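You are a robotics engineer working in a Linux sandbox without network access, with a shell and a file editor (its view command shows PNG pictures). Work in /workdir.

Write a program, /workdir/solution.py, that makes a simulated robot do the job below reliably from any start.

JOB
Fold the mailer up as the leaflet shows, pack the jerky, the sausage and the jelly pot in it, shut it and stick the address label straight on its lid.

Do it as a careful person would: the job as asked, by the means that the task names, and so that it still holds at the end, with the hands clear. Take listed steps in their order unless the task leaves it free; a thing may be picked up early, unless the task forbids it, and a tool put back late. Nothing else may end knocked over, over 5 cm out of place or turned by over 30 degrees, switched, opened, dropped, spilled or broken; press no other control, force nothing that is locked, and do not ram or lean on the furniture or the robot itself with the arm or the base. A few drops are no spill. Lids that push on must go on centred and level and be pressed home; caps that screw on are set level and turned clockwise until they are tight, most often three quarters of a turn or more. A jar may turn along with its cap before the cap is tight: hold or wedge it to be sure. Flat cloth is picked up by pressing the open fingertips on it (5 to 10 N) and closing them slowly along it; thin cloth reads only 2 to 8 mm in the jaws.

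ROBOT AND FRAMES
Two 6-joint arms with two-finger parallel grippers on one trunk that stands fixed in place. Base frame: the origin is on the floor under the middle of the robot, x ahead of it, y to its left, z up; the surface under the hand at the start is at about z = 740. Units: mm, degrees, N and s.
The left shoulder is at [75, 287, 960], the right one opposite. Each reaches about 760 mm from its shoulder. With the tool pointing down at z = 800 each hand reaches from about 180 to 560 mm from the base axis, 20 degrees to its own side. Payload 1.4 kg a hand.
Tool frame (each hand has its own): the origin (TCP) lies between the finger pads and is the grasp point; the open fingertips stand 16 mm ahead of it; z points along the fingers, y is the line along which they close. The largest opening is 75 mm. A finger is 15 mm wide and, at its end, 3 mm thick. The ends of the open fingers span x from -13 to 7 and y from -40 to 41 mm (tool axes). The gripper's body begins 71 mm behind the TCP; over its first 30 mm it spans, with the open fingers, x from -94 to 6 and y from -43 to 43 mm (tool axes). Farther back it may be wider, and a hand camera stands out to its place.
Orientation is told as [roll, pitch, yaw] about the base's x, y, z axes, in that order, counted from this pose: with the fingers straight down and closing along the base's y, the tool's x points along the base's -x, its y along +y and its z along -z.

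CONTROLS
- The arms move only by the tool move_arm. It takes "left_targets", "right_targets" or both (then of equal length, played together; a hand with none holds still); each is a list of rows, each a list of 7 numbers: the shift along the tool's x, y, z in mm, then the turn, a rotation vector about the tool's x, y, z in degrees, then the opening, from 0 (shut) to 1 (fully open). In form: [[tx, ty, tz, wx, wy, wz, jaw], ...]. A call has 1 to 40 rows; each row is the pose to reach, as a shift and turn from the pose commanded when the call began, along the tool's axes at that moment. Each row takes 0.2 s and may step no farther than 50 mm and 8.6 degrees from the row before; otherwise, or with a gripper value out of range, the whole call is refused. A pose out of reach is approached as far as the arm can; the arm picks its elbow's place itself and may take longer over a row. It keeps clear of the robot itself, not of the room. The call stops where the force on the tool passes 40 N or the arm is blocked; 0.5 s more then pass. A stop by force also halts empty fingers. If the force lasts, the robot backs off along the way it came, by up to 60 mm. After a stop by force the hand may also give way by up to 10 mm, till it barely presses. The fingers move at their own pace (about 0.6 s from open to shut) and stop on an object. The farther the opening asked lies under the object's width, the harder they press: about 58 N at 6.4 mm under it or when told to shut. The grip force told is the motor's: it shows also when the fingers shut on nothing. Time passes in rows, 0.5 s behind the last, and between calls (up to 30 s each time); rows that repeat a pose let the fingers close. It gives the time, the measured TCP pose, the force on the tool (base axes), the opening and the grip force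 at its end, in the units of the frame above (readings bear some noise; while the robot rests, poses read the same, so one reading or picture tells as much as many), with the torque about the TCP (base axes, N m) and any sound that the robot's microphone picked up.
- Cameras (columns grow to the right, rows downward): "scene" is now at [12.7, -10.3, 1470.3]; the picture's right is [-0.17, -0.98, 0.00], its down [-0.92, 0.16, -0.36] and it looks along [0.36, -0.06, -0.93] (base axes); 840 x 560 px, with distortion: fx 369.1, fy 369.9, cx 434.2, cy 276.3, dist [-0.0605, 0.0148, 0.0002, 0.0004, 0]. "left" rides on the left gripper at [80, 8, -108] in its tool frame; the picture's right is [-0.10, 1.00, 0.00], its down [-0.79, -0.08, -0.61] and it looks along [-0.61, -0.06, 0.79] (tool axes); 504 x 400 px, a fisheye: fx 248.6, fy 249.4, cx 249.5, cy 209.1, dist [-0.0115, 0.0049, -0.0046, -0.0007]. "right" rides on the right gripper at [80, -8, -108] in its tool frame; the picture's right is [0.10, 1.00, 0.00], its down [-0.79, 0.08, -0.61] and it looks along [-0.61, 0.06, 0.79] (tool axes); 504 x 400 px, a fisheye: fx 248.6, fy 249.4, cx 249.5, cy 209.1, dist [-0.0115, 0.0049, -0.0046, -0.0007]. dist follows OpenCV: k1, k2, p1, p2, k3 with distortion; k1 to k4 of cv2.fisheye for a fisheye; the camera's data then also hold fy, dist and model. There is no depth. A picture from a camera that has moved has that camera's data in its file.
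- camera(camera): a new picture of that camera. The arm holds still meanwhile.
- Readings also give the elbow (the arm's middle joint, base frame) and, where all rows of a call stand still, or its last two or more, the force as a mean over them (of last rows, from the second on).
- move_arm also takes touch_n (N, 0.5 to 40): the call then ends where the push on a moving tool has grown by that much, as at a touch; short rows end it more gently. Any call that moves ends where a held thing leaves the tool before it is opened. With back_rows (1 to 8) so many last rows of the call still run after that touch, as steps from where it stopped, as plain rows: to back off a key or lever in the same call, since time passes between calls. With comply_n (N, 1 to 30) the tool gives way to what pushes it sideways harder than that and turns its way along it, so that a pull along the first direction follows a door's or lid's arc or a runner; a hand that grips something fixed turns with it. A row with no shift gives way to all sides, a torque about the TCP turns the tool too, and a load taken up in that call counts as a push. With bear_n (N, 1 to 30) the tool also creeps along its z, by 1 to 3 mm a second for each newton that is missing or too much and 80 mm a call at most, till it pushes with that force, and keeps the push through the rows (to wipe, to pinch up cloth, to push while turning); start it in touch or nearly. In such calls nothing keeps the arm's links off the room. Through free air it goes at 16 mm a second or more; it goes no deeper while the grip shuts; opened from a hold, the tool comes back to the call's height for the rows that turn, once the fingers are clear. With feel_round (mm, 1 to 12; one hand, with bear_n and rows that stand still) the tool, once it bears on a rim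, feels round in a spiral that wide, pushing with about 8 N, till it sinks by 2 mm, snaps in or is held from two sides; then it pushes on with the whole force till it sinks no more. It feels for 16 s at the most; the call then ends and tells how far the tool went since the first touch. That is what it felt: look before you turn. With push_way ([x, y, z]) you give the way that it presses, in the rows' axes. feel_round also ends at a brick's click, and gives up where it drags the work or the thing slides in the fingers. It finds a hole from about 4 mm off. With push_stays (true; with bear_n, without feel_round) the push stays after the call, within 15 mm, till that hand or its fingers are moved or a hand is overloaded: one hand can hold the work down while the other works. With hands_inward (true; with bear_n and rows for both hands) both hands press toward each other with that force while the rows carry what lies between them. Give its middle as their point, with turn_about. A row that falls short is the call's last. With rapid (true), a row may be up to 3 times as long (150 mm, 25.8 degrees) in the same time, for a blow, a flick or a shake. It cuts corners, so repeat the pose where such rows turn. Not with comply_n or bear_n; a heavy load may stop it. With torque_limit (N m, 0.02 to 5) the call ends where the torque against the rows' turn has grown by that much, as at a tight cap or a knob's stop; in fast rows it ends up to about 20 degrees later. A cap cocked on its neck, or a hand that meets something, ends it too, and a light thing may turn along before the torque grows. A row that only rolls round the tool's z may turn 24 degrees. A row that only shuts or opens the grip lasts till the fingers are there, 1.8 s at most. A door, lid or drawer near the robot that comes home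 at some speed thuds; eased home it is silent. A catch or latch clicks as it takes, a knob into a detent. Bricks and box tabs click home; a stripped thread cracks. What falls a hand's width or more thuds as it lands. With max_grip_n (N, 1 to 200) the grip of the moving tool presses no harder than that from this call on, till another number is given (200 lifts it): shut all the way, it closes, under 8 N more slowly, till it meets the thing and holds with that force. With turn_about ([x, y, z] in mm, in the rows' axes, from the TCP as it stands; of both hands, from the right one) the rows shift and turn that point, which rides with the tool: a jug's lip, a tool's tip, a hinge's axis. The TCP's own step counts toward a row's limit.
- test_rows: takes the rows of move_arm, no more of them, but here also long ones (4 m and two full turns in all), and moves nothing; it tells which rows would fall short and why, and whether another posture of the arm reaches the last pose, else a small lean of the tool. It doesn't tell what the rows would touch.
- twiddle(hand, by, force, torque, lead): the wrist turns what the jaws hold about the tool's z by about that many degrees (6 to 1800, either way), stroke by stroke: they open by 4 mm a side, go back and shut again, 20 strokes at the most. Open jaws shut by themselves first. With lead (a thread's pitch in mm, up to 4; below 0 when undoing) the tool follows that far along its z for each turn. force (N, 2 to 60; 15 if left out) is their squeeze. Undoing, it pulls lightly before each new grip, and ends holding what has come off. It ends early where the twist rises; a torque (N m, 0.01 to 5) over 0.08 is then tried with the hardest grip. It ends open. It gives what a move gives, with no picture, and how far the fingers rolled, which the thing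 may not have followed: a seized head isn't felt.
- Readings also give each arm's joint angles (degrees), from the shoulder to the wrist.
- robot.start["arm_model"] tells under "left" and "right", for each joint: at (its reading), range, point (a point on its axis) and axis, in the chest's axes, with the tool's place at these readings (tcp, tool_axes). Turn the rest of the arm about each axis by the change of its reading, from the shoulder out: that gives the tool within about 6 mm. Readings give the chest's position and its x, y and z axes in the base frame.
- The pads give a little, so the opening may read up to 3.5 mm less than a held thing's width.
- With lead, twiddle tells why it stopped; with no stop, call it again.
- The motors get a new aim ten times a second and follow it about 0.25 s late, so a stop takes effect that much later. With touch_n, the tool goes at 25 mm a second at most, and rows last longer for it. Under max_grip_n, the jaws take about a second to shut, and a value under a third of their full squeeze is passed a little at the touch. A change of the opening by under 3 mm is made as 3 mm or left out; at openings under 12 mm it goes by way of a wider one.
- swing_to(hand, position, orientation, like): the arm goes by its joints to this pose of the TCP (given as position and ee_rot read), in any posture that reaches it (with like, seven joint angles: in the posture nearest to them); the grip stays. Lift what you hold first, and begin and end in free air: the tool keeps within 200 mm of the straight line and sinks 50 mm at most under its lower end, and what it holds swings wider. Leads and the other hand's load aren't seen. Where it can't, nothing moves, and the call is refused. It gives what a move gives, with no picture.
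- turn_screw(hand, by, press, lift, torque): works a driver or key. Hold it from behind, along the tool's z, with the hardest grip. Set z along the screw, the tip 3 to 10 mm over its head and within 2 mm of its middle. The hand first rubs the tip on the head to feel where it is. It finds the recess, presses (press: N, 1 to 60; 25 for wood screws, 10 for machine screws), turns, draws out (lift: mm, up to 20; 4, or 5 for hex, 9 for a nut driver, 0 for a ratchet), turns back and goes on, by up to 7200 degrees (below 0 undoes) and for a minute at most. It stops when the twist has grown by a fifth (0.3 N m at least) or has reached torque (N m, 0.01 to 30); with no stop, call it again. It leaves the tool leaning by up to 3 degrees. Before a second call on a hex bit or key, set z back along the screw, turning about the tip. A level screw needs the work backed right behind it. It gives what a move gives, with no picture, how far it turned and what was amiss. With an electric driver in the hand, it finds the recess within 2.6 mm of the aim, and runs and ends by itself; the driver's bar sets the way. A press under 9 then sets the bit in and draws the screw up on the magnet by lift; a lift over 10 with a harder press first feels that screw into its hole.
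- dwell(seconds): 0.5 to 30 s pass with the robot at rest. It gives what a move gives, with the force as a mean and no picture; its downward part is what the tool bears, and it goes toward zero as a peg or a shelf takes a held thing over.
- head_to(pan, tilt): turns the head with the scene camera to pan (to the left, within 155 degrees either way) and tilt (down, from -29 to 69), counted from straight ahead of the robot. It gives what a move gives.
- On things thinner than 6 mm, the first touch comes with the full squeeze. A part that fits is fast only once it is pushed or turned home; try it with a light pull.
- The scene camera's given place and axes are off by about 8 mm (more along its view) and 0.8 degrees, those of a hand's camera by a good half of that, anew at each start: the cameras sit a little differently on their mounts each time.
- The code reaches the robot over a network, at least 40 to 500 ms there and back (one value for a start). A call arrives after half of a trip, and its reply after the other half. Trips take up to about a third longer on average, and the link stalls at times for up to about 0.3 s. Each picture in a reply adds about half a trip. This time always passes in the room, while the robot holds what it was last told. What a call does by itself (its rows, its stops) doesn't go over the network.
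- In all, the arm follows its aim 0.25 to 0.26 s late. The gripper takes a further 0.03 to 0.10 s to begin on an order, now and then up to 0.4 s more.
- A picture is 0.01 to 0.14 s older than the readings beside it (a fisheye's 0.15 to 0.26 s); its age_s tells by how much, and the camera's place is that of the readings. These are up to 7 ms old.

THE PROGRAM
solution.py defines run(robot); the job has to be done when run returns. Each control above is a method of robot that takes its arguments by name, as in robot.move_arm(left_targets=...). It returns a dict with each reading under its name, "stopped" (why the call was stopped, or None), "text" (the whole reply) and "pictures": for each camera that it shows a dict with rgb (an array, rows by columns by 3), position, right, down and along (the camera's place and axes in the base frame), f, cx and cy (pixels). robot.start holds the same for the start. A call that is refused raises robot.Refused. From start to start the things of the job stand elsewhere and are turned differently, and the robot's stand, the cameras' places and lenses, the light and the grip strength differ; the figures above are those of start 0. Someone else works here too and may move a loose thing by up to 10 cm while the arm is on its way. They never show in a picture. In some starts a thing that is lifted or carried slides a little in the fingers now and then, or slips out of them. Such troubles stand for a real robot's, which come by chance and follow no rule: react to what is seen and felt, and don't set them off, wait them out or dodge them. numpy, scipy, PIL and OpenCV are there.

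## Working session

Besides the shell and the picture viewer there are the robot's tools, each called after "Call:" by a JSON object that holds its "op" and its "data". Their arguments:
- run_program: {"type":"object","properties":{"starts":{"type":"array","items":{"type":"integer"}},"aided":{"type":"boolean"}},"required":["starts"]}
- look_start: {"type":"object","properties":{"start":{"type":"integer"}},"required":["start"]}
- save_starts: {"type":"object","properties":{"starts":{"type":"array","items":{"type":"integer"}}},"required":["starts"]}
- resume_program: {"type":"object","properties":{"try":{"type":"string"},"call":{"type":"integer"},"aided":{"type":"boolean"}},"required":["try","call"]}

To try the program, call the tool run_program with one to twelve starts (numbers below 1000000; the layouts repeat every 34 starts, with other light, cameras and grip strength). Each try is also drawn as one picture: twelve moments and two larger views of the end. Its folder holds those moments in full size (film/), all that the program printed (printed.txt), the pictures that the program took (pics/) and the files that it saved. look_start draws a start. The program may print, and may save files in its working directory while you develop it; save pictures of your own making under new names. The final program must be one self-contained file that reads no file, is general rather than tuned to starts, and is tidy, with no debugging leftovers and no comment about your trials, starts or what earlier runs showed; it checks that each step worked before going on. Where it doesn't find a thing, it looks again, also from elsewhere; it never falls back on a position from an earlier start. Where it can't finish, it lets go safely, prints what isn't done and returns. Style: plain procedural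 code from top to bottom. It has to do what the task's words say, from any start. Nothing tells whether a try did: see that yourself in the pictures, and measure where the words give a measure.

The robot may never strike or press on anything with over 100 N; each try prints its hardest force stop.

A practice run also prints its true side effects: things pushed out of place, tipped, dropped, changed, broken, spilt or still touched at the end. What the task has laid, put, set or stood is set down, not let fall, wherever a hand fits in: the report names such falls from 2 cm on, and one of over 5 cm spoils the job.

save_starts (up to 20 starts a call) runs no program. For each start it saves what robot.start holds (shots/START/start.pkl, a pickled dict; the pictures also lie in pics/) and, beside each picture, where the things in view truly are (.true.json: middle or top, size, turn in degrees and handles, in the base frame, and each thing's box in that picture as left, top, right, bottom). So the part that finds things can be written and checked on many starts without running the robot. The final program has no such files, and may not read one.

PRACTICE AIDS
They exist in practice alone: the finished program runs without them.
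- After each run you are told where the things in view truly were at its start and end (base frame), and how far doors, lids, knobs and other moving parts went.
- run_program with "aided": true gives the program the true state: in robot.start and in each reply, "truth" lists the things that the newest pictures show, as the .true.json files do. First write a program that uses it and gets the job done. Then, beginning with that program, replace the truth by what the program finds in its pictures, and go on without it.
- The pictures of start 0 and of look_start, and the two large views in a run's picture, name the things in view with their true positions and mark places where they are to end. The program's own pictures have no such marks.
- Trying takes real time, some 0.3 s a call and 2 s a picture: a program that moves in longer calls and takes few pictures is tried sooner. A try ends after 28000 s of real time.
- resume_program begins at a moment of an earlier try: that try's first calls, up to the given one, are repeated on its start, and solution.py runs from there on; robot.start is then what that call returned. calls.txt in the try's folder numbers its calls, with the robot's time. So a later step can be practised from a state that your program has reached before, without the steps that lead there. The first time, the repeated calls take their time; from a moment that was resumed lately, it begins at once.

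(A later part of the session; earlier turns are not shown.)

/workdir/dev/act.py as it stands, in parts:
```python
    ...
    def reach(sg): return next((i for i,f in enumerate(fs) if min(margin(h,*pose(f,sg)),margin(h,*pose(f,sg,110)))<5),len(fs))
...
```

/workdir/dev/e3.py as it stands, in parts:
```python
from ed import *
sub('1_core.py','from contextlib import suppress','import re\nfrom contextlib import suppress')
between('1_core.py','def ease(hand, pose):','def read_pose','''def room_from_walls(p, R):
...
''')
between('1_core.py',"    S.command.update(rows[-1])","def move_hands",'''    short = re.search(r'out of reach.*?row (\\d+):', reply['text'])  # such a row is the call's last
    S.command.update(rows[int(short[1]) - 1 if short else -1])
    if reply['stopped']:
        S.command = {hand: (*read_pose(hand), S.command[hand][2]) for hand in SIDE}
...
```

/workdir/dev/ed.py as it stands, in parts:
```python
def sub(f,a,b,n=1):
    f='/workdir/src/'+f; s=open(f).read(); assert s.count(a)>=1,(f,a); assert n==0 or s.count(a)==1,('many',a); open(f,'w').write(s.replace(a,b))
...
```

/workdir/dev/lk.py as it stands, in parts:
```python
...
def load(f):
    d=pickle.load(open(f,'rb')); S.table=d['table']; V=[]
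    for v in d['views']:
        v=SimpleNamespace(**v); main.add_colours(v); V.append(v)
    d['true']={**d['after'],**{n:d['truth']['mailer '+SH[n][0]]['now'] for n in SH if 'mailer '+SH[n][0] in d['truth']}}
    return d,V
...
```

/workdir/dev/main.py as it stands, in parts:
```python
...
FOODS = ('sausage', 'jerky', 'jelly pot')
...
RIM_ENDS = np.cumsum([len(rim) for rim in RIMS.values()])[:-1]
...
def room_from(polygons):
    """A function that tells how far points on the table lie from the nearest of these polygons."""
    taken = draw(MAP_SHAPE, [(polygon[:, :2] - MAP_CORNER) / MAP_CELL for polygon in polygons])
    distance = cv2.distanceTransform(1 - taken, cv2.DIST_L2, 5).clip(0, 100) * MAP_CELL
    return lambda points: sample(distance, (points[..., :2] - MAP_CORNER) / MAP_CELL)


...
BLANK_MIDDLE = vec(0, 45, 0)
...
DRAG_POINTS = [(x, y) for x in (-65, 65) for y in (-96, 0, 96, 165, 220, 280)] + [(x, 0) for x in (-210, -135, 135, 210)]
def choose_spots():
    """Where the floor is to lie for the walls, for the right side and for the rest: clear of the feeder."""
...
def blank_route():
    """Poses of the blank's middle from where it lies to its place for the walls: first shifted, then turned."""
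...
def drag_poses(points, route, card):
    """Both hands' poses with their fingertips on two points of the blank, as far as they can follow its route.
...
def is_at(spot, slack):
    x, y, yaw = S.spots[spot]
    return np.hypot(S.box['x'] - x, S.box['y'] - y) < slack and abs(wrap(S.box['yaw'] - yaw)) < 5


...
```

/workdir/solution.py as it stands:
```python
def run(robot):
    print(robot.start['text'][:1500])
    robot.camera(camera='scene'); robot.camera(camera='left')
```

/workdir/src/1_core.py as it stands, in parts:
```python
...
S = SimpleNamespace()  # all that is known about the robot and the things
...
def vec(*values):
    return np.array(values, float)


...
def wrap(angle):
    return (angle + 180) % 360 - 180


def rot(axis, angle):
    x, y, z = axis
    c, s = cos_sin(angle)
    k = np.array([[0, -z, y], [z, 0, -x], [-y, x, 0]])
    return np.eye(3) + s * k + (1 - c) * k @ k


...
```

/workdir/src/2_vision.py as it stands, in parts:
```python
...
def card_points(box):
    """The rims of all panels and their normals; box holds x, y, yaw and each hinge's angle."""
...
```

```bash
cd /workdir; cat src/5_pack.py src/6_close.py src/7_label.py
```

```text
# ---------------------------------------------------------------- packing

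PACKING = {'sausage': (8, 3), 'jerky': (-11, 3), 'jelly pot': (-10, 23)}  # y in the mailer, height of the foot


def over_mailer(R, y):
    """The left hand's way in over the side wall, clear of the lid, with its fingertips 125 mm up."""
    return [tip(box_point(*point), R) for point in ((-190, -60, 130), (0, -50, 130), (0, y - 8, 115))]


def push_sausage_back(R):
    def at(y, z, force=0, gap=0):
        return lean('left', tip(box_point(0, y, z), R, gap), box_way(0, force, 0))

    move('left', at(8, 55, gap=None), at(-15, 55, gap=None), at(-25, 55), at(-25, 55), at(-28, 22), step=15)
    move('left', at(-10, 20, 1), at(19, 20, 1), at(19, 20, 1.5), step=6)
    move('left', at(5, 25), step=15)


def put_in(name, R):
    """Set the food in the left hand down in the mailer; tells whether it was still held then."""
    y, foot = PACKING[name]
    camera_side = in_box(box_point(0, 0, 0) + R[:, 0])
    R = rot(Z, 180 - np.degrees(np.arctan2(camera_side[1], camera_side[0]))) @ R
    way_in = over_mailer(R, y)
    travel('left', way_in[0])
    if not holds(name):
        return False
    move('left', *way_in[1:], holding_pose(name, box_point(0, y, foot), R, 45))
    over, down = (holding_pose(name, box_point(0, y, foot), R, lift) for lift in (45, 1))
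    trail = (where('left') - over[0] - R @ TIP) * (1, 1, 0)
    move('left', (down[0] - .7 * trail, R, None), step=10)
    held = holds(name)
    jaws('left', THINGS[name].size[1] + 9)
    if name == 'sausage':
        push_sausage_back(R)
    move('left', tip(box_point(0, y, 80), R), step=15)
    move('left', *way_in[::-1])
    return held


def lies_in_mailer(name, held):
    """A food that was held until it was set down may be hidden by the walls; any other one has to be seen."""
    found = find_thing(look('left')[0], name, (450, 150), 450)
    if found and found.score > .5 and found.place[0] < S.table.back:
        S.things[name] = found
    elif held:
        return True
    else:
        locate(name)
    x, y, _ = in_box(S.things[name].place)
    return abs(x) < 92 and abs(y) < 60


def pack(name):
    if not S.packed:
        carry_to('rest', 25)
    for _ in range(6):
        choice = pick(name, lambda: grasps(name)[:1])
        if not choice:
            set_aside(name, room_from([rectangle(box_point(0, 0, 0), S.box['yaw'], 440, 500)]))
            continue
        held = put_in(name, choice[0])
        jaws('left', OPEN)
        park('left')
        if lies_in_mailer(name, held):
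            return S.packed.append(name)
    raise Failure(f'the {name} could not be packed')


# ---------------------------------------------------------------- shutting the lid

LID_HINGE = vec(0, 62.5, 70.7)
LID_LENGTH = 119


def lid_opening():
    return 180 - S.box['back'] - S.box['lid']


def lid_axes(opening):
    """The way along the lid and the way its inner face looks, when it stands open by this angle."""
    c, s = cos_sin(opening)
    return vec(0, -c, s), vec(0, -s, -c)


def both_hands(pose, stages, **options):
    move_hands({hand: [pose(hand, *stage) for stage in stages] for hand in SIDE}, **options)


def look_at_lid(**expected):
    ranges = {'lid': (-60, 95), 'flap': (-10, 120), 'left wing': (-10, 110), 'right wing': (-10, 110)}
    S.box.update({name.replace('_', ' '): angle for name, angle in expected.items()})
    park('left', 'right')
    look('left', 'right', **{name: (S.box[name], *limits) for name, limits in ranges.items()})


def pinching_wing(hand, opening, fold, gap, back=0):
    """Jaws on both faces of a wing that is folded by this angle."""
    s = -SIDE[hand]
    c, n = cos_sin(fold)
    along, inward = lid_axes(opening)
    point = LID_HINGE + 90 * s * X + 72 * along + 36 * (c * s * X + n * inward)
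    along, inward = lid_axes(min(opening, 102 - gap / 15))
    out = c * s * X + n * inward
    z = -unit(along + out)
    return tip(box_point(*(point - back * z)), frame(box_way(*z), box_way(*out)), gap)


def crease_wings():
    """Bend the wings past square, one at a time, as the hands would meet between them."""
    for _ in range(4):
        opening, folds = lid_opening(), {hand: S.box[hand + ' wing'] for hand in SIDE}
        if min(folds.values()) > 50:
            return
        for hand in SIDE:
            travel(hand, pinching_wing(hand, opening, folds[hand], OPEN, 55))
        move_hands({hand: [pinching_wing(hand, opening, folds[hand], OPEN)] for hand in SIDE}, step=15)
        move_hands({hand: [pinching_wing(hand, opening / 2 + 51, folds[hand], 40), pinching_wing(hand, 102, folds[hand], 8)]
                    for hand in SIDE}, step=10)
        move_hands({hand: [(None, None, 0)] for hand in SIDE}, max_grip_n=30)
        move_hands({hand: [pinching_wing(hand, 102, fold, 0) for fold in np.linspace(folds[hand], 88, 4)] for hand in SIDE},
                   step=10, turn=6)
        for first in SIDE:
            move_hands({hand: [pinching_wing(hand, 102, 118 if hand == first else 66, 0)] for hand in SIDE}, step=10, turn=6)
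            dwell(2)
        both_hands(pinching_wing, [(102, 64, 0)], step=15)
        move_hands({hand: [(None, None, 40)] for hand in SIDE}, max_grip_n=200)
        both_hands(pinching_wing, [(102, 64, 40, 55)], step=15)
        both_hands(lambda hand: (box_point(-230 * SIDE[hand], 0, 210), None, None), [()])
        look_at_lid(left_wing=63, right_wing=63)
    raise Failure('the wings of the lid could not be folded in')


def pinching_flap(opening, fold, slope, gap, back=0):
    """The left jaws on both faces of the tuck flap; `slope` is theirs, counted like the lid's opening."""
    z = -.866 * lid_axes(slope)[0] + .5 * X
    point = LID_HINGE - 15 * X + LID_LENGTH * lid_axes(opening)[0] + 30 * lid_axes(opening - fold)[0]
    return tip(box_point(*(point - back * z)), frame(box_way(*z), box_way(-1, 0, 0)), gap)


def bend_flap():
    """Pinch the tuck flap, stand the lid up by it and bend it past square."""
    opening, fold = lid_opening(), S.box['flap']
    slope = min(70, opening - fold)
    travel('left', pinching_flap(min(opening, 105), fold, min(50, slope), OPEN, 50))
    move('left', pinching_flap(opening, fold, slope, OPEN, 50), pinching_flap(opening, fold, slope, OPEN), step=15)
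    if opening < 95:
        move('left', *(pinching_flap(angle, fold, angle - fold, 20) for angle in np.linspace(opening, 105, 4)), step=10)
    else:
        move('left', pinching_flap(opening / 2 + 55, fold / 2 + 10, slope / 2 + 40, 40), pinching_flap(110, 25, 80, 8), step=10)
    jaws('left', 0, 30)
    move('left', pinching_flap(110, 50, 50, 0), pinching_flap(113, 80, 25, 0), pinching_flap(122, 110, 6, 0), step=10, turn=6)
    dwell(5)
    move('left', pinching_flap(116, 65, 50, 0), step=15)
    jaws('left', 40)
    move('left', pinching_flap(116, 65, 50, 40, 60), (box_point(-230, -40, 230), None, None), step=15)
    look_at_lid(lid=-10, flap=62)


def crease_flap():
    for _ in range(4):
        bend_flap()
        if S.box['flap'] > 42:
            return
    raise Failure('the tuck flap could not be folded in')


def steering_wing(hand, opening, fold, reach, gap, force=0, drag=0, off=0, up=0):
    """One open finger presses a wing inward, `reach` from its hinge, while the other drives the lid."""
    s = -SIDE[hand]
    (c, n), (along, inward) = cos_sin(fold), lid_axes(opening)
    out, push = c * s * X + n * inward, c * inward - n * s * X
    R = rot(box_way(1, 0, 0), np.interp(opening, (30, 100), (38, 5))) @ rot(Z, 16 * s) @ \
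        tilted(box_way(-s, 0, 0), 32, box_way(-s, 0, 0))
    point = LID_HINGE + s * (90 + off) * X + np.interp(opening, (40, 80), (80, 68)) * along + reach * out - 2 * push + up * Z
    pose = tip(box_point(*point), R, gap, x=6, y=np.sign(R[:, 1] @ box_way(*inward)) * (gap / 2 + 1.5))
    return lean(hand, pose, box_way(*(force * push + drag * inward)))


def enter_wings():
    """Lower the lid with the wings held in, so far that they stay caught between the side walls."""
    opening = max(lid_opening(), 78)
    for hand in SIDE:
        travel(hand, steering_wing(hand, opening, 62, 46, 70, off=70))
    both_hands(steering_wing, [(opening, 62, 46, 70, 0, 0, 10), (opening - 2, 75, 46, 68, 1),
                               (opening - 6, 90, 45, 58, 1.5), (opening - 8, 104, 43, 50, 2)], step=10)
    both_hands(steering_wing, [stage for stage in (
        (90, 104, 42, 48, 2, .4), (75, 103, 40, 46, 2, .7), (60, 103, 38, 44, 2, 1), (48, 102, 36, 42, 1.8, 1),
        (32, 96, 34, 42, 1.5, 1.2)) if stage[0] < opening - 8], step=10)
    both_hands(steering_wing, [(24, 91, 24, 28, .5, 1.8)], step=8)
    dwell(4)
    both_hands(steering_wing, [(36, 88, 26, 40), (46, 88, 34, 60, 0, 0, 25), (46, 88, 34, 60, 0, 0, 70, 30)], step=10)
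    look_at_lid(lid=40, left_wing=88, right_wing=88)


def behind_corner(x, y, z, push=0, down=0):
    R = rot(box_way(1, 0, 0), 10) @ tilted(box_way(-1, 0, 0), 40, box_way(0, -1, 0))
    return lean('right', tip(box_point(x, y, z), R, 0, x=7), box_way(0, -push, -down))


def over_flap(opening, fold, slope=None, gap=None, on_lid=False, down=0, up=0):
    """The left jaws astride the ridge of lid and flap: on both, or with this slope and gap on one of them."""
    (along, inward), (flap_along, flap_inward) = lid_axes(opening), lid_axes(opening - fold)
    front = LID_HINGE + LID_LENGTH * along + 48 * flap_along - 2 * flap_inward
    back = LID_HINGE + (LID_LENGTH - 48) * along - 2 * inward
    across, gap = (vec(0, *cos_sin(slope)), gap) if gap else (unit(back - front), np.linalg.norm(back - front))
    middle = back - across * gap / 2 if on_lid else front + across * gap / 2
    R = frame(box_way(.45, across[2], -across[1]), box_way(-1, 0, 0))
    return lean('left', tip(box_point(*(middle + vec(50, 0, up))), R, gap, x=6), -down * Z)


def tuck_flap():
    """Squeeze the flap in so that it clears the front wall, and press the lid home.

    The right fingertips stand on the table behind the mailer, which would else be shoved away.
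    """
    travel('right', behind_corner(120, 90, 110))
    move('right', behind_corner(90, 85, 12), step=20)
    move('right', behind_corner(90, 66, 6, 1), behind_corner(90, 66, 0, 1, 7), step=5)
    opening, fold = lid_opening(), S.box['flap']
    slope, low = 50 - opening, max(40, opening - 8)
    travel('left', over_flap(opening, fold - 10, slope, OPEN, up=30), 210)
    move('left', over_flap(opening, fold - 10, slope, OPEN), step=10)
    follow('left', [*(over_flap(opening, bend, slope, OPEN) for bend in np.linspace(fold + 5, 94, 4)),
                    *(over_flap(*angles) for angles in np.linspace((opening, 100), (low, 118), 4)),
                    *(over_flap(angle, 118) for angle in np.arange(low - 3, 30, -3)),
                    *(over_flap(angle, 0, slope, gap, True) for angle, slope, gap in (
                        (28, 28, 54), (26, 26, 54), (24, 22, 54), (22, 18, 54), (20, 14, 55), (17, 12, 62), (14, 12, 72)))], 8)
    move('left', *(over_flap(0, 0, 12, 72, True, force) for force in (5, 10)), step=8)
    dwell(10)
    move('left', *(over_flap(0, 0, 12, 72, True, up=height) for height in (10, 130)), step=20)
    move('right', behind_corner(92, 72, 8), behind_corner(120, 90, 110), step=15)
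    look_at_lid(lid=90, flap=89, left_wing=89, right_wing=89)


def raise_lid(opening):
    """Lift the lid by a fingertip under its flap."""
    R = tilted(box_way(1, 0, 0), 65, box_way(0, -1, 0))

    def under(angle, aside=0, force=0, down=0):
        point = LID_HINGE + LID_LENGTH * lid_axes(angle)[0] + 48 * lid_axes(angle - S.box['flap'])[0]
        return lean('left', tip(box_point(*(point - vec(64 + aside, 0, down))), R, 0), force * Z)

    start = lid_opening()
    travel('left', under(start, 90, down=28), 130)
    move('left', under(start, down=28), *(under(angle, force=1.5) for angle in np.linspace(start, opening, 5)), step=10)
    dwell(3)
    move('left', under(opening - 20, down=15), under(opening - 20, 90, down=15), step=15)
    look_at_lid(lid=100 - opening)


def shut_lid():
    for _ in range(10):
        opening = lid_opening()
        if opening < 8 and S.box['flap'] > 75:
            S.fixed.update({'back': 90, 'lid': 91, 'flap': 89, 'left wing': 89, 'right wing': 89})
            return S.box.update(S.fixed)
        if opening < 38:
            raise_lid(52)
        elif opening < 63:
            tuck_flap()
        elif opening < 85:  # a wing rests on a side wall
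            bend_flap()
        else:
            enter_wings()
    raise Failure('the lid could not be shut')


# ---------------------------------------------------------------- the label

LABEL_SPOT = vec(25, 0, 69)  # on the lid, beside the print
LABEL_REACH = 68  # of the held label beyond the fingertips
LABEL_DROOP = 5
LABELLING_X = 460


def push_mailer_away():
    """The hand that lays the label needs room before the mailer. Two fingertips push it there and square it."""
    way = rot(Z, 3) @ X
    for _ in range(4):
        lack, wall = LABELLING_X - S.box['x'], box_point(0, -68, 25)
        if lack < 15 and S.box['yaw'] > -93:
            return

        def at(ahead, up=0, force=0):
            return lean('left', tip(wall + ahead * way + up * Z, tilted(way, 8, -way), 70), force * way)

        lack = np.clip(lack - 22, 0, 70)
        travel('left', at(-30, 85))
        move('left', at(-30), at(0, 0, 2), at(lack, 0, 2.5), step=12)
        move('left', at(lack - 25, 5), at(lack - 25, 85), step=20)
        S.box['x'], S.box['y'], _ = box_point(0, 0, 0) + (lack + 22) * way
        park('left')
        look('left')


def label_grip(way, point, tilt, swing, camera, gap):
    """The right hand's lower fingertip at `point`. The plane between the jaws dips toward `way`; the hand swings in it."""
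    R = tilted(way, tilt, camera * np.cross(Z, way))
    upward = np.sign(R[2, 1])
    return tip(point, rot(upward * R[:, 1], swing) @ R, gap, y=-upward * gap / 2)


def taking_poses(grip, label):
    """Under the label's free end, up with it between the jaws, and off its backing."""
    way = label_way(label)
    end = label.place + THINGS['label'].face * Z - 42 * way
    return [label_grip(way, end + ahead * way + height * Z, *grip, gap) for ahead, height, gap in (
        (-12, 40, 45), (-12, -12, 45), (13, -20, 45), (13, -10, 45), (11, -2, 45), (13, 6, 45),
        *((13, 6, gap) for gap in range(40, -1, -5)), (13, 6, 0), (18, 20, 0), (26, 40, 0), (30, 65, 0), (30, 78, 0))]


def laying_poses(grip, aside=0):
    """The label's far end onto the lid, the rest after it, and the fingers out from under it."""
    (c, s), reach, far = cos_sin(50), LABEL_REACH, 42
    return [label_grip(box_way(0, 1, 0), box_point(*(LABEL_SPOT + (aside, far - back, height))), tilt, *grip[1:], gap)
            for back, height, tilt, gap in (
                (reach * s, reach * c + 35, 50, 0), (reach * s, reach * c + 12, 50, 0), (reach * s, reach * c, 50, 0),
                (reach * .88, 30, 55, 0), (reach * .95, 16, 58, 0), (reach * .98, 7, 60, 0),
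                (reach * .98, 7, 60, 8), (reach * .98, 7, 60, 16), (92, 7, 60, 16), (100, 70, 45, 16))]


def showing_pose(grip):
    return label_grip(box_way(0, 1, 0), box_point(25, -20, 150), 75, *grip[1:], 0)


def best_grip(label):
    """The ease, in taking and laying, of the best tilt, swing and camera's side for the label; and those."""
    options = []
    for grip in product((45, 40, 35, 30), range(-15, 46, 15), (1, -1)):
        poses = *taking_poses(grip, label), showing_pose(grip), *laying_poses(grip)
        room = min(8, *(ease('right', pose) for pose in poses))
        options.append((3 * room + grip[0] - .3 * abs(grip[1]), room, grip))
    return max(options)[1:]


def shifted(thing, shift):
    return SimpleNamespace(place=thing.place + shift, turn=thing.turn)


def way_out_for_feeder(label):
    """How far to the right the feeder has to slide for its label to be within reach; None if it can stay."""
    right = np.cross(label_way(label), Z)
    shifts = [distance * right for distance in range(0, 200, 20)
              if not distance or label.place[1] - distance > S.table.right + 90]
    eases = [best_grip(shifted(label, shift))[0] for shift in shifts]
    return shifts[np.argmax(eases)] if eases[0] < min(-3, max(eases)) else None


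def slide_feeder(label, shift):
    """Push the feeder that carries this label sideways with two fingertips."""
    way = unit(shift)
    side = label.place + 42 * label_way(label) - 60 * way + 25 * Z

    def at(ahead, up=0):
        return tip(side + ahead * way + up * Z, tilted(way, 25, way), 70, x=7)

    travel('right', at(-20, 85))
    move('right', at(-20), at(0), step=10)
    for _ in range(40):
        ahead = (where('right', vec(7, 0, TIP[2])) - side) @ way
        if ahead > shift @ way - 7:
            break
        follow('right', [at(ahead + 10)], 25)
    move('right', at(ahead - 30), at(ahead - 30, 85), step=20)
    park('right')


def take_label():
    """Peel the label off its feeder; gives the grip, or None if the feeder was not where it was thought to be."""
    before = S.things['label']
    _, grip = best_grip(before)
    p, R, gap = taking_poses(grip, before)[0]
    travel('right', (p + vec(50, 0, 20), R, gap), 130)
    move('right', (p, R, gap))
    seen = find_thing(take_picture('right'), 'label', before.place, 60)
    if not seen or seen.score < .65:
        park('right')
        locate('label', before.place)
        return None
    S.things['label'] = seen
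    if np.linalg.norm(seen.place - before.place) > 15 or abs(wrap(2 * (seen.turn - before.turn))) > 16:
        return None
    poses = taking_poses(grip, seen)
    move('right', *poses[1:3], step=10)
    move('right', *poses[3:], step=4)
    return grip


def held_label(grip):
    """Show the label to the scene camera: how far it is turned and lies to the left in the jaws, or None."""
    travel('right', showing_pose(grip), 150)
    view = take_picture('scene')
    p, R = true_pose('right', read_joints('right'), S.errors['right'])
    upward, fingertips = R[:, 1] * np.sign(R[2, 1]), p + R @ TIP
    along = rot(upward, -grip[1]) @ R[:, 2]
    plane = np.column_stack([along, np.cross(upward, along), upward]) @ rot(Y, LABEL_DROOP)
    layers, middle = [colour(view, 'white')], fingertips + (LABEL_REACH - 42) * plane[:, 0]
    _, middle, turn = match(view, layers, label_stencil, middle, 24, range(-40, 41, 5), 3, plane)
    score, middle, turn = match(view, layers, label_stencil, middle, 6, turn + np.arange(-5, 5.1, .5), 1, plane)
    return (turn, (middle - fingertips) @ plane @ rot(Z, turn) @ Y) if score > .35 else None


def press_label(y, gap):
    """The left fingertips over the label and pressing on it: shut on its middle line, or open near its edges."""
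    way = box_way(0, 1, 0) if gap else box_way(1, 0, 0)
    point, R = box_point(*(LABEL_SPOT + y * Y)), tilted(way, 35, -way)
    return tip(point + 12 * Z, R, gap), lean('left', tip(point, R, gap), -6 * Z)


def lay_label(grip):
    """Lay the label on the lid, true to its edges, and pin it while the fingers leave; tells whether it was held."""
    held = held_label(grip)
    if not held:
        return False
    turn, aside = held
    poses = laying_poses((grip[0], grip[1] - turn, grip[2]), aside)
    move('right', *poses[:2], step=10)
    move('right', *poses[2:6], step=4)
    over, down = press_label(15, 0)
    beside = (over[0] + box_way(-130, 15, 25), *over[1:])
    travel('left', beside)
    move('left', over, step=20)
    move('left', down, step=10)
    move('right', *poses[6:9], step=3)
    move('left', over, beside, step=15)
    move('right', poses[9], step=15)
    return True


def stick_label():
    push_mailer_away()
    home = locate('label', S.things['label'].place)
    shift = way_out_for_feeder(home)
    if shift is not None:
        slide_feeder(home, shift)
        locate('label', home.place + shift)
    for _ in range(4):
        grip = take_label()
        laid = grip and lay_label(grip)
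        park('right')
        if laid:
            break
    else:
        raise Failure('the label could not be brought to the lid')
    for gap, rows in ((0, (0, -18, -36, 36)), (40, (36, 18, 0, -18, -36))):
        for y in rows:
            over, down = press_label(y, gap)
            move('left', over, step=20)
            move('left', down, down, over, step=10)
    lift_off('left', height=60)
    park('left')
    if shift is not None:
        slide_feeder(S.things['label'], -shift)
    view = look('left', 'right')[0]
    label = find_thing(view, 'label', box_point(*LABEL_SPOT), 60, LABEL_SPOT[2] - THINGS['label'].face)
    if not label or abs(wrap(2 * (label.turn - S.box['yaw'] - 90))) > 10:
        raise Failure('the label is not seen to lie straight on the lid')
```

```bash
cd /workdir; cat dev/stub.py; cat dev/harness.py; ls runs | tail -20; grep -h "out of reach" runs/109_start7/log.txt | head -5; ls runs/109_start7
```

```text
import sys; sys.path.insert(0,'/workdir/dev')
from harness import *
from harness import drive
def run(robot): drive(robot)
import sys,os,glob,pickle,time,traceback; sys.path.insert(0,'/workdir/dev')
import numpy as np, cv2, main
from main import *
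np.set_printoptions(precision=1,suppress=True,linewidth=200)
SH={'front':('front wall','F'),'back':('back wall','B'),'lid':('lid','lid'),'flap':('tuck flap','tf')}
for s in('left','right'):
    for a,b,c in(('front ear','front ear','fe'),('back ear','back ear','be'),('wing','lid wing','w'),('outer','outer wall','o'),('top','wall top','t'),('inner','inner wall','i')): SH[f'{s} {a}']=(f'{s} {b}',s[0]+c)
H=SimpleNamespace(n=0,truth={},now={},last={},verbose=0,dump=0,k=0)
def tang(n):
    t=H.now.get('mailer '+SH[n][0]); return t['now'] if t else None
def changes():
    o=[]; m=H.now.get('mailer')
    if m:
        v=(*m['centre'],m['yaw'],m['tilt'])
        if np.abs(np.subtract(v,H.last.get('M',0))).max()>1.5: H.last['M']=v; o.append('M%.0f,%.0f,%.0f y%.0f t%.0f'%(v[0],v[1],v[2]-741,v[3],v[4]))
    for n in SH:
        a=tang(n)
        if a is not None and abs(a-H.last.get(n,0))>1.4: H.last[n]=a; o.append(f'{SH[n][1]}={a:.0f}')
    for n in FOODS+('address label','label feeder'):
        t=H.now.get(n)
        if t and n not in getattr(S,'packed',()):
            v=(*t['centre'],t['yaw'],t['tilt'])
            if np.abs(np.subtract(v,H.last.get(n,0))).max()>2: H.last[n]=v; o.append(n[:5]+'%.0f,%.0f,%.0f y%.0f t%.0f'%(v[0],v[1],v[2]-740,v[3],v[4]))
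    return ' '.join(o)
def caller():
    f=[x for x in traceback.extract_stack() if x.filename.endswith('main.py') and x.name not in('call','send','move','move_hands','jaws','dwell','take_picture','travel','park','look','follow','lift_off','both_hands','<listcomp>')]
    return f'{f[-1].name[:12]}:{f[-1].lineno}' if f else ''
class Spy:
    def __init__(s,r): s.r=r; s.start=r.start; s.Refused=r.Refused
    def __getattr__(s,n):
        def f(**k):
            r=getattr(s.r,n)(**k); H.n+=1
            if r.get('truth') is not None: H.now={t['name']:t for t in r['truth']}; H.truth.update(H.now)
            c=changes(); x=[f'{k}:{r[k]}'[:150] for k in r if 'out of reach' in k or k=='heard']+([f"STOP {r['stopped']}"[:110]] if r.get('stopped') else [])
            if (c and n!='camera') or x or (H.verbose and n=='move_arm'):
                hs=[h for h in SIDE if h+'_targets' in k]; old=S.reply; t=''
                if hs and hasattr(S,'box'):
                    S.reply=r; t=' '.join(f"{h[0]}{in_box(where(h)).round().astype(int)}g{jaw_gap(h):.0f}".replace('  ',' ') for h in hs); S.reply=old
                print(f"  {H.n} {caller()} {c}",t,*x)
            elif c: print(f"  {H.n} seen {c}")
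            return r
        return f
def overlay(v,lines=True):
    im=v.rgb[...,::-1].copy(); g=np.log(.45)/np.log(np.clip(np.median(im)/255,.1,.8)); im=(255*(im/255.)**min(1,g)).astype(np.uint8)
    im=cv2.resize(im,None,fx=2,fy=2,interpolation=cv2.INTER_CUBIC); uv=project(v,card_points(S.box)[0])*2+.5
    for p in np.split(uv,RIM_ENDS)*lines: cv2.polylines(im,[(p*16).astype(np.int32)],True,(0,255,0),1,cv2.LINE_AA,4)
    return im
_look=main.look
def look(*a,**k):
    t0=time.process_time(); before=dict(S.box); V=_look(*a,**k); m=H.truth.get('mailer'); o=''
    if m:
        T={n:(H.truth.get('mailer '+SH[n][0]) or {}).get('now') for n in SH}
        o=f"err {S.box['x']-m['centre'][0]:.1f},{S.box['y']-m['centre'][1]:.1f},{wrap(S.box['yaw']-m['yaw']):.1f} "+' '.join(f"{SH[n][1]}={S.box[n]:.0f}/{T[n]:.0f}" for n in SH if T[n] is not None and (abs(S.box[n]-T[n])>3 or (n.replace(' ','_') in k or n in k) and abs(T[n]-before[n])>3))
    else: o=f"{S.box['x']:.0f},{S.box['y']:.0f},{S.box['yaw']:.0f} "+' '.join(f"{SH[n][1]}={S.box[n]:.0f}" for n in SH if abs(S.box[n]-before[n])>3)
    print(f"  {H.n} LOOK {caller()} d{disagreement(V[0]):.3f} {time.process_time()-t0:.1f}s",o)
    est=dict(S.box)
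    if H.cheat:
        for n in SH:
            if tang(n) is not None or SH[n][0] and H.truth.get('mailer '+SH[n][0]): S.box[n]=H.truth['mailer '+SH[n][0]]['now']
    if H.dump: pickle.dump(dict(before=before,after=est,a=a,k=k,table=S.table,truth=dict(H.truth),views=[{x:y for x,y in vars(v).items() if not(isinstance(y,np.ndarray) and y.ndim==2 and y.size>9)} for v in V]),open(f'look{H.n:04d}.pkl','wb'))
    return V
main.look=look
_ft=main.find_thing
def find_thing(view,name,*a,**k):
    f=_ft(view,name,*a,**k); t=H.now.get('address label' if name=='label' else name)
    print(f"  {H.n} find {name} {view.camera}",f and f"{f.score:.2f} "+(f"err {(f.place-t['centre'])[:2]} {wrap(2*(f.turn-t['yaw']-90*(name=='label')))/2*(name!='jelly pot'):.0f}" if t else f"{f.place[:2]} {f.turn}")); return f
main.find_thing=find_thing
_hl=main.held_label
def held_label(g):
    r=_hl(g); print('  held',g,r); return r
main.held_label=held_label
_felt=main.felt
def felt(h,*a):
    f=_felt(h,*a); print('  felt',(f@rot(Z,S.box['yaw'])).round(1),in_box(where(h)).round()); return f
main.felt=felt
def key(r): return vec(r['time'],sum(r['left_position']),sum(r['right_position']),sum(r['left_ee_rot']),sum(r['right_ee_rot']))
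def drive(robot,stop=99,verbose=0,dump=1,steps=None,after=None,cheat=0):
    begin(Spy(robot)); k=0; out=sys.stdout; t00=time.time(); log=[]
    if robot.start['time']>0:
        d=lambda f:np.abs((vec(*map(float,os.path.basename(f)[:-4].split('_')))-key(robot.start))*[.5,3,3,3,3]).sum()-1e-5*(os.path.getmtime(f)-time.time())
        f=min(glob.glob('/workdir/dev/ck2/*.pkl'),key=d); a,b=pickle.load(open(f,'rb')); vars(S).update(a); vars(H).update(b); k=H.k; print('checkpoint',round(d(f),1),k,H.n)
    H.verbose=verbose; H.cheat=cheat; H.dump=dump; steps=steps or main.STEPS
    sys.stdout=open('log.txt','w')
    try:
        for i in range(k,len(steps)+1):
            H.k=i
            if i: pickle.dump(({k:v for k,v in vars(S).items() if k not in('robot','reply')},vars(H)),open('/workdir/dev/ck2/%.1f_%.1f_%.1f_%.1f_%.1f.pkl'%tuple(key(S.reply)),'wb'))
            log.append(f'{i}@{H.n}')
            if i>=min(stop,len(steps)): break
            print(f"== {i} {steps[i][0]} call {H.n} t{S.reply['time']:.0f} real {time.time()-t00:.0f}"); steps[i][1]()
        if after: after()
    except Failure as e: print('FAILURE',e); log.append(f'FAILURE {e}')
    except Exception: traceback.print_exc(file=sys.stdout); log.append(traceback.format_exc()[-500:])
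    finally: sys.stdout.close(); sys.stdout=out
    print(*log,f'real {time.time()-t00:.0f}s')
107_start18
107_start22
107_start25
107_start30
107_start31
107_start9
108_start30
109_start0
109_start10
109_start12
109_start18
109_start19
109_start2
109_start25
109_start3
109_start30
109_start31
109_start7
109_start9
110_start3
  410 lock_side:1530  l[-42 -15  6]g0 left hand out of reach, approached as far as the arm can:row 5 (row 5: the arm would meet the other arm; short by 15.0 mm and 3.0 degrees)
  542 lock_side:1530 lfe=91 r[ 41 -15  7]g0 right hand out of reach, approached as far as the arm can:row 4 (row 4: the arm would meet the other arm; short by 13.0 mm and 2.0 degrees)
  594 put_in:1635 jerky410,-333,10 y-77 t180 l[-112 -52 121]g61 left hand out of reach, approached as far as the arm can:row 8 (row 8: the arm would meet the other arm; short by 16.0 mm and 3.0 degrees)
calls.txt
film
film.png
log.txt
look0051.pkl
look0101.pkl
look0110.pkl
look0119.pkl
look0128.pkl
look0137.pkl
look0146.pkl
look0155.pkl
look0197.pkl
look0219.pkl
look0260.pkl
look0282.pkl
look0295.pkl
look0308.pkl
look0351.pkl
look0370.pkl
look0406.pkl
look0428.pkl
look0441.pkl
look0484.pkl
look0501.pkl
look0538.pkl
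look0560.pkl
look0581.pkl
look0601.pkl
look0619.pkl
pics
printed.txt
solution.py
```

```bash
cd /workdir/dev; cat t39.py; cat t40.py; cat t14.py; cat build.py
```

```text
from clr import *
import pickle,time
L=pickle.load(open('layouts.pkl','rb'))
def aside(name,keep_out,o):
    c=free_spot(name,keep_out); t=S.things[name]
    if c:
        R,place,spin=c; o.append(f"{name[:5]} {t.place[:2].round()}->{place[:2].round()} t{np.degrees(np.arccos(-R[2,2])):.0f}"); t.place=place; t.turn+=spin
    else:
        o.append(f'DRAG {name[:5]} {t.place[:2].round()}'); t.place=t.place+80*unit(vec(430,340,TABLE_Z)-t.place)
for s,d in L.items():
    if len(sys.argv)>1 and str(s) not in sys.argv[1:]: continue
    vars(S).update(pickle.loads(pickle.dumps(d))); choose_spots(); o=[]; t0=time.time(); S.packed=[]
    keep_out = work_area()
    for moves in range(10):
        in_the_way = [name for name in FOODS if lies_in(name,keep_out)]
        if not in_the_way: break
        aside(next((name for name in in_the_way if free_spot(name, keep_out)), in_the_way[0]),keep_out,o)
    else: o.append('FAIL')
    n=len(o); o.append('PACK'); x,y,_=S.spots['rest']; setbox(x,y)
    for name in FOODS:
        for _ in range(6):
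            if grasps(name): break
            aside(name,room_from([rectangle(box_point(0, 0, 0), S.box['yaw'], 440, 500)]),o)
        else: o.append('FAIL')
        S.packed.append(name)
    if len(o)>4 or n+1<len(o) or time.time()-t0>4: print(s,f'{time.time()-t0:.0f}s',*o,sep=' | ')
from clr import *
import pickle
L=pickle.load(open('layouts.pkl','rb'))
for s in L:
    d=L[s]
    vars(S).update(d); choose_spots(); x,y,_=S.spots['rest']; setbox(460,y)
    lab=S.things['label']; right=np.cross(label_way(lab),Z)
    e,g=best_grip(lab)
    print(s,lab.place[:2],lab.turn,round(e),g,'' if e>=7 else [(dist,round(e),g) for dist in (40,80,120,140,160) for e,g in [best_grip(shifted(lab,dist*right))]], S.table.right)
import sys; sys.path.insert(0,'/workdir/dev')
from main import *
import pickle,time
S.errors={'scene':np.zeros(6),'left':np.zeros(15),'right':np.zeros(15)}
for s,d in pickle.load(open('dev/layouts.pkl','rb')).items():
    vars(S).update(d); choose_spots(); t0=time.time(); o=f"{s} {S.box['x']:.0f},{S.box['y']:.0f},{S.box['yaw']:.0f} front {S.table.front:.0f} spots {S.spots['walls'][0]:.0f} "+','.join(f"{v[1]:.0f}" for v in S.spots.values())+' :'
    for k in range(6):
        if is_at('walls'): break
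        route=blank_route(); poses=max((drag_poses((a, b), route) for a in DRAG_POINTS for b in DRAG_POINTS),key=len)
        o+=f" {len(poses)}/{len(route)}"
        if len(poses)<2: o+=' STUCK'; break
        middle,yaw=route[len(poses)-1]; S.box['x'],S.box['y'],_=middle-rot(Z,yaw)@BLANK_MIDDLE; S.box['yaw']=wrap(yaw)
    print(o,f'{time.time()-t0:.0f}s')
import glob
open('/workdir/dev/main.py','w').write(''.join(open(f).read() for f in sorted(glob.glob('/workdir/src/*.py'))).rstrip()+'\n')
```

```bash
cd /workdir; grep -h -o "out of reach.*" runs/*/log.txt | sed 's/[0-9.]\+/N/g' | sort | uniq -c | sort -rn | head -20; cat dev/clr.py | head -40; cat dev/ed.py; cat dev/log.sh
```

```text
     95 out of reach, approached as far as the arm can:row N (row N: joint N at its end (N is at the shoulder); short by N mm and N degrees)
     94 out of reach, approached as far as the arm can:row N (row N: the arm would meet the robot's body; short by N mm and N degrees)
     33 out of reach, approached as far as the arm can:row N (row N: the arm would meet the other arm; short by N mm and N degrees)
     13 out of reach
      3 out of reach, approached as far as the arm can:row N (row N: the arm would meet the robot's body; short by N mm and N degrees) STOP stopped in row N (left hand): the arm was blocked (hand on something outside); the commanded pose is now 
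      2 out of reach, approached as far as the arm can:row N (row N: the arm would meet the robot's body; short by N mm and N degrees) right hand out of reach, approached as far as the arm can:row N (row N: the arm would meet the robot's body; short by N mm and N degrees)
      2 out of reach, approached as far as the arm can:row N (row N: joint N, N at its end (N is at the shoulder); short by N mm and N degrees)
      1 out of reach, approached as far as the arm can:row N (row N: the arm would meet the robot's body; short by N mm and N degrees) STOP stopped in row N (left hand): the held thing left the tool; the commanded pose is now the measured one
      1 out of reach, approached as far as the arm can:row N (row N: the arm would meet the robot's body; short by N mm and N degrees) STOP stopped in row N (left hand): the force on the tool passed its limit at N N (the readings are from afte
      1 out of reach, approached as far as the arm can:row N (row N: the arm is stretched; short by N mm and N degrees)
import sys; sys.path.insert(0,'/workdir/dev')
from main import *
import main
from scipy.spatial import cKDTree
np.set_printoptions(precision=1,suppress=True,linewidth=200)
S.errors={'scene':np.zeros(6),'left':np.zeros(15),'right':np.zeros(15)}
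def fill(outline,c=3):
    o=np.array(outline,np.float32); g=np.mgrid[o[:,0].min():o[:,0].max()+.1:c,o[:,1].min():o[:,1].max()+.1:c].reshape(2,-1).T
    g=g[[cv2.pointPolygonTest(o,tuple(map(float,p)),False)>=0 for p in g]]
    return np.vstack([np.c_[g,np.full(len(g),1.5)],closed_line([(x,y,1.5) for x,y in outline],c)])
FACE={n:fill(p[3]) for n,p in PANELS.items()}
def frames(box):
    F={'floor':(rot(Z,box['yaw']),vec(box['x'],box['y'],TABLE_Z))}
    for name in HINGES:
        parent,hinge,(dx,dy),_=PANELS[name]; (R,p),fold,hinge=F[parent],rot((dy,-dx,0),box[name]),vec(*hinge,1.5)
        F[name]=R@fold,p+R@(hinge-fold@hinge)
    return F
class Card:
    def __init__(s,box,skip=()):
        F=frames(box); N=[n for n in F if n not in skip]; s.P=np.vstack([FACE[n]@F[n][0].T+F[n][1] for n in N]); s.n=np.concatenate([[n]*len(FACE[n]) for n in N]); s.t=cKDTree(s.P)
    def clear(s,pose,dmin=14):
        H=hand_points(pose[2] or 0); H=H[16-H[:,2]>=dmin]; W=pose[0]+H@pose[1].T; d,i=s.t.query(W,distance_upper_bound=40); d=np.minimum(d-1.5,38); dt=W[:,2]-TABLE_Z
        k=np.argmin(np.minimum(d,dt)); return min(d[k],dt[k]),('table' if dt[k]<d[k] else s.n[min(i[k],len(s.n)-1)]),H[k].round()
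_c={}
def hand_points(gap):
    gap=round(gap/4)*4
    if gap in _c: return _c[gap]
    P=[]
    for d in np.r_[0:40:4,40:88:6]:
        x0=np.interp(d,[0,20,40,60,76,87],[-6,-21,-38,-55,-94,-94]); x1=7+3*min(d/60,1); t=np.interp(d,[0,30,87],[3,8,30])
        for s in(1,-1):
            for x in np.linspace(x0,x1,int((x1-x0)/5)+2): P.append((x,s*(gap/2+t*np.interp(x,[x0,x0*.5,7],[.6,1,1])),16-d)); P.append((x,s*gap/2,16-d))
    for z in(-71,-85,-101):
        for x in np.arange(-94,7,10):
            for y in np.arange(-60,61,10):
                if z==-71 or abs(y)==60 or x in(-94,6): P.append((x,y,z))
    for z in range(-105,-230,-12):
        for a in range(0,360,24): P.append((-44+33*cos_sin(a)[0],33*cos_sin(a)[1],z))
    for x in range(10,75,8): P.append((x,0,-105))
    for a in(-1,0,1):
def sub(f,a,b,n=1):
    f='/workdir/src/'+f; s=open(f).read(); assert s.count(a)>=1,(f,a); assert n==0 or s.count(a)==1,('many',a); open(f,'w').write(s.replace(a,b))
def between(f,a,b,new):
    f='/workdir/src/'+f; s=open(f).read(); i=s.index(a); j=s.index(b,i+1) if b else len(s); open(f,'w').write(s[:i]+new+s[j:])
#!/bin/bash
d=$(ls -d /workdir/runs/${1}* | sort | tail -1); echo $d; cat $d/log.txt
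```

```bash
cd /workdir/dev; cat > e4.py <<'E'
from ed import *
sub('1_core.py',"""    short = re.search(r'out of reach.*?row (\\d+):', reply['text'])  # such a row is the call's last
    S.command.update(rows[int(short[1]) - 1 if short else -1])
""","""    short = [int(re.search(r'\\d+', reply[key])[0]) for key in reply if 'out of reach' in key]
    S.command.update(rows[min(short, default=0) - 1])  # a row that falls short is the call's last
""")
E
python e4.py; python build.py
cat >> clr.py <<'E'
def layout(d):
    import pickle
    vars(S).update(pickle.loads(pickle.dumps(d))); S.walls=vec(750,S.table.left+40); S.wariness=dict.fromkeys(FOODS,0); S.packed=[]
E
sed -i 's/vars(S).update(pickle.loads(pickle.dumps(d)));/layout(d);/' t39.py; sed -i 's/vars(S).update(d);/layout(d);/' t40.py
cat > t45.py <<'E'
from clr import *
import pickle,time
for s,d in pickle.load(open('layouts.pkl','rb')).items():
    layout(d); choose_spots(); t0=time.time(); o=f"{s} {S.box['x']:.0f},{S.box['y']:.0f},{S.box['yaw']:.0f} spots {S.spots['walls'][0]:.0f} "+','.join(f"{v[1]:.0f}" for v in S.spots.values())+' :'
    for k in range(10):
        if is_at('walls',15): break
        route, card = blank_route(), room_from(np.split(card_points(S.box)[0], RIM_ENDS))
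        pairs = sorted(product(DRAG_POINTS, repeat=2), key=lambda pair: -np.hypot(*np.subtract(*pair)))
        poses = max((drag_poses(pair, route, card) for pair in pairs), key=len)
        o+=f" {len(poses)}/{len(route)}"
        if len(poses)<2: o+=' STUCK'; break
        middle,yaw=route[len(poses)-1]; S.box['x'],S.box['y'],_=middle-rot(Z,yaw)@BLANK_MIDDLE; S.box['yaw']=wrap(yaw)
    print(o,f'{time.time()-t0:.0f}s',flush=True)
E
(timeout 550 python t45.py > t45.out 2>&1 &) ; timeout 550 python t39.py; cat t45.out
```

```text
2 | 1s | sausa [290. 355.]->[294. 385.] t0 | jelly [540. 296.]->[476. 476.] t0 | DRAG jerky [579.  72.] | jerky [540. 142.]->[359. 515.] t20 | PACK
16 | 1s | sausa [378. 249.]->[411. 476.] t0 | jelly [588. 184.]->[567. 424.] t20 | PACK | jerky [623. 322.]->[515. 320.] t30
18 | 20s | sausa [359. 225.]->[294. 385.] t0 | jerky [521. 199.]->[554. 359.] t10 | jelly [469.  82.]->[658. 346.] t40 | PACK | jelly [658. 346.]->[515. 346.] t40
22 | 1s | sausa [394. 423.]->[398. 476.] t0 | jelly [535. 221.]->[567. 346.] t20 | DRAG jerky [688. 123.] | DRAG jerky [627. 174.] | jerky [566. 226.]->[554. 476.] t20 | PACK
23 | 0s | sausa [413. 354.]->[333. 502.] t0 | PACK | jerky [650. 417.]->[515. 372.] t40
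25 | 2s | sausa [317. 194.]->[294. 385.] t0 | jerky [567. 161.]->[658. 359.] t40 | PACK | jerky [658. 359.]->[515. 255.] t40
33 | 0s | jerky [435. 460.]->[437. 489.] t0 | PACK | sausa [249. 366.]->[294. 372.] t20
0 309,-111,-83 spots 385 -30,-17,-30 : 12/22 10/13 6/6 1s
1 407,-68,-122 spots 385 -30,-20,-30 : 12/30 10/21 11/14 6/6 1s
2 313,-48,-124 spots 385 -30,47,-30 : 17/28 11/14 6/6 1s
3 411,-240,-19 spots 385 -30,-18,-30 : 16/17 0s
4 374,107,-166 spots 385 10,126,-11 : 9/31 12/25 7/16 10/12 5/5 1s
5 412,-92,-65 spots 385 -30,60,-30 : 12/19 10/10 0s
6 387,-63,-110 spots 385 -30,66,-30 : 11/27 10/19 10/12 5/5 1s
7 341,-93,-147 spots 385 -30,-4,-30 : 12/34 13/25 12/15 6/6 1s
8 456,-100,132 spots 385 -30,38,-30 : 17/32 12/18 9/9 1s
9 515,-1,119 spots 385 65,181,44 : 16/31 11/18 9/10 4/4 1s
10 460,-59,79 spots 385 45,159,44 : 12/24 10/15 8/8 1s
11 517,-54,37 spots 385 -17,99,-30 : 15/15 0s
12 392,-52,-109 spots 385 -30,45,-30 : 12/27 9/18 10/12 5/5 1s
13 394,-16,-129 spots 385 -30,79,-30 : 11/28 11/20 10/12 5/5 1s
14 410,-76,40 spots 385 -22,94,-30 : 12/12 0s
15 459,-47,-143 spots 385 -30,71,-30 : 3/34 4/32 10/30 12/23 11/14 6/6 1s
16 428,-11,-104 spots 400 -30,-25,-30 : 4/24 5/22 4/20 9/19 8/13 6/8 5/5 1s
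17 418,-12,-80 spots 385 -30,143,3 : 7/20 7/16 10/12 5/5 1s
18 285,-135,-91 spots 385 -30,-25,-30 : 15/26 11/14 6/6 1s
19 290,-165,-84 spots 385 -30,-16,-30 : 15/25 10/13 6/6 1s
20 472,-84,-115 spots 385 -30,39,-30 : 5/31 12/28 10/19 10/12 5/5 1s
21 435,-69,40 spots 385 -30,29,-30 : 11/11 0s
22 372,-62,-97 spots 385 -30,25,-30 : 12/24 7/15 9/11 5/5 1s
23 422,23,-114 spots 385 -22,94,-30 : 10/26 10/19 10/12 5/5 1s
24 386,-176,-79 spots 385 -30,-30,-30 : 15/25 10/13 6/6 1s
25 344,-82,-96 spots 385 -30,-30,-30 : 13/24 11/14 6/6 1s
26 439,-135,26 spots 385 -22,94,-30 : 13/13 0s
27 357,22,-65 spots 385 -21,95,-30 : 10/14 7/7 1s
28 478,-38,93 spots 385 -30,-0,-30 : 11/22 10/14 7/7 1s
29 410,24,-69 spots 385 40,156,32 : 10/18 9/11 5/5 1s
30 373,19,-133 spots 385 -30,76,-30 : 10/27 11/20 10/12 5/5 1s
31 454,108,-109 spots 395 47,163,26 : 3/26 3/24 6/23 4/20 9/19 7/13 7/9 5/5 1s
32 454,2,-131 spots 385 -30,36,-30 : 4/30 9/28 11/22 11/14 6/6 1s
33 285,54,-59 spots 385 -13,103,-30 : 11/16 8/8 1s
```

```bash
cd /workdir/dev; timeout 500 python t40.py | cut -c1-200; cd ..; cp dev/stub.py solution.py
```

```text
0 [ 210. -449.] 17.0 4 (45, 15, 1) [(40, 4, (45, 15, 1)), (80, 4, (45, 15, 1)), (120, 4, (45, 15, 1)), (140, 4, (45, 15, 1)), (160, 2, (40, 15, 1))] -720.0
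1 [ 477. -474.] 7.0 8 (45, -15, -1)  -480.0
2 [ 388. -403.] -15.0 7 (45, 0, -1) [(40, 8, (45, 15, -1)), (80, 8, (45, 0, -1)), (120, 8, (45, 0, -1)), (140, 8, (45, -15, -1)), (160, 8, (45, -15, -1))] -605.0
3 [ 361. -466.] -31.0 8 (45, 0, -1)  -765.0
4 [ 386. -324.] -19.0 8 (45, 0, -1)  -640.0
5 [ 381. -388.] -29.0 8 (45, 0, -1)  -620.0
6 [ 522. -374.] -30.0 8 (45, 0, -1)  -600.0
7 [ 339. -471.] 12.0 8 (45, 30, 1)  -630.0
8 [ 395. -451.] 29.0 4 (45, 15, 1) [(40, 4, (45, 15, 1)), (80, 4, (45, 15, 1)), (120, -5, (45, 0, 1)), (140, -5, (45, 0, 1)), (160, -5, (45, 0, 1))] -620.0
9 [ 492. -268.] -21.0 8 (45, 0, -1)  -615.0
10 [ 252. -314.] 36.0 6 (45, 45, 1) [(40, 3, (45, 30, 1)), (80, 3, (45, 30, 1)), (120, 3, (45, 30, 1)), (140, -1, (45, 30, 1)), (160, -3, (45, 15, 1))] -685.0
11 [ 455. -350.] -22.0 8 (45, 0, -1)  -630.0
12 [ 561. -358.] -38.0 8 (45, 0, -1)  -590.0
13 [ 296. -365.] -12.0 8 (30, -15, -1)  -775.0
14 [ 358. -357.] 2.0 8 (45, 30, 1)  -495.0
15 [ 428. -378.] -24.0 8 (45, 0, -1)  -795.0
16 [ 551. -471.] 10.0 8 (45, -15, -1)  -615.0
17 [ 595. -261.] -36.0 8 (45, 0, -1)  -635.0
18 [ 381. -471.] -37.0 8 (45, 0, -1)  -704.415
19 [ 449. -499.] 24.0 4 (45, 15, 1) [(40, 4, (45, 15, 1)), (80, -5, (45, 0, 1)), (120, -5, (45, 0, 1)), (140, -19, (45, -15, 1)), (160, -19, (45, -15, 1))] -690.0
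20 [ 520. -409.] 5.0 8 (45, 0, -1)  -620.0
21 [ 449. -419.] 1.0 8 (45, 0, -1)  -710.0
22 [ 440. -423.] -2.0 8 (45, 0, -1)  -600.0
23 [ 511. -356.] -15.0 8 (45, 0, -1)  -645.0
24 [ 319. -485.] 4.0 8 (45, 30, 1)  -700.0
25 [ 381. -550.] 29.0 1 (45, 15, 1) [(40, -5, (45, 0, 1)), (80, -5, (45, 0, 1)), (120, -19, (45, -15, 1)), (140, -19, (45, -15, 1)), (160, -19, (45, -15, 1))] -545.0
26 [ 509. -354.] -2.0 8 (45, 0, -1)  -575.0
27 [ 505. -354.] -10.0 8 (45, 0, -1)  -615.0
28 [ 485. -461.] 14.0 8 (45, 30, 1)  -551.53
29 [ 557. -286.] 16.0 8 (45, 0, -1)  -480.0
30 [ 241. -356.] -12.0 -32 (40, -15, -1) [(40, -32, (45, 15, 1)), (80, -8, (45, 45, 1)), (120, 8, (45, 30, 1)), (140, 8, (45, 30, 1)), (160, 8, (45, 30, 1))] -625.0
31 [ 421. -286.] -27.0 8 (45, 0, -1)  -570.0
32 [ 535. -410.] 10.0 8 (45, 0, -1)  -705.0
33 [ 433. -346.] -27.0 8 (45, 0, -1)  -575.0
```

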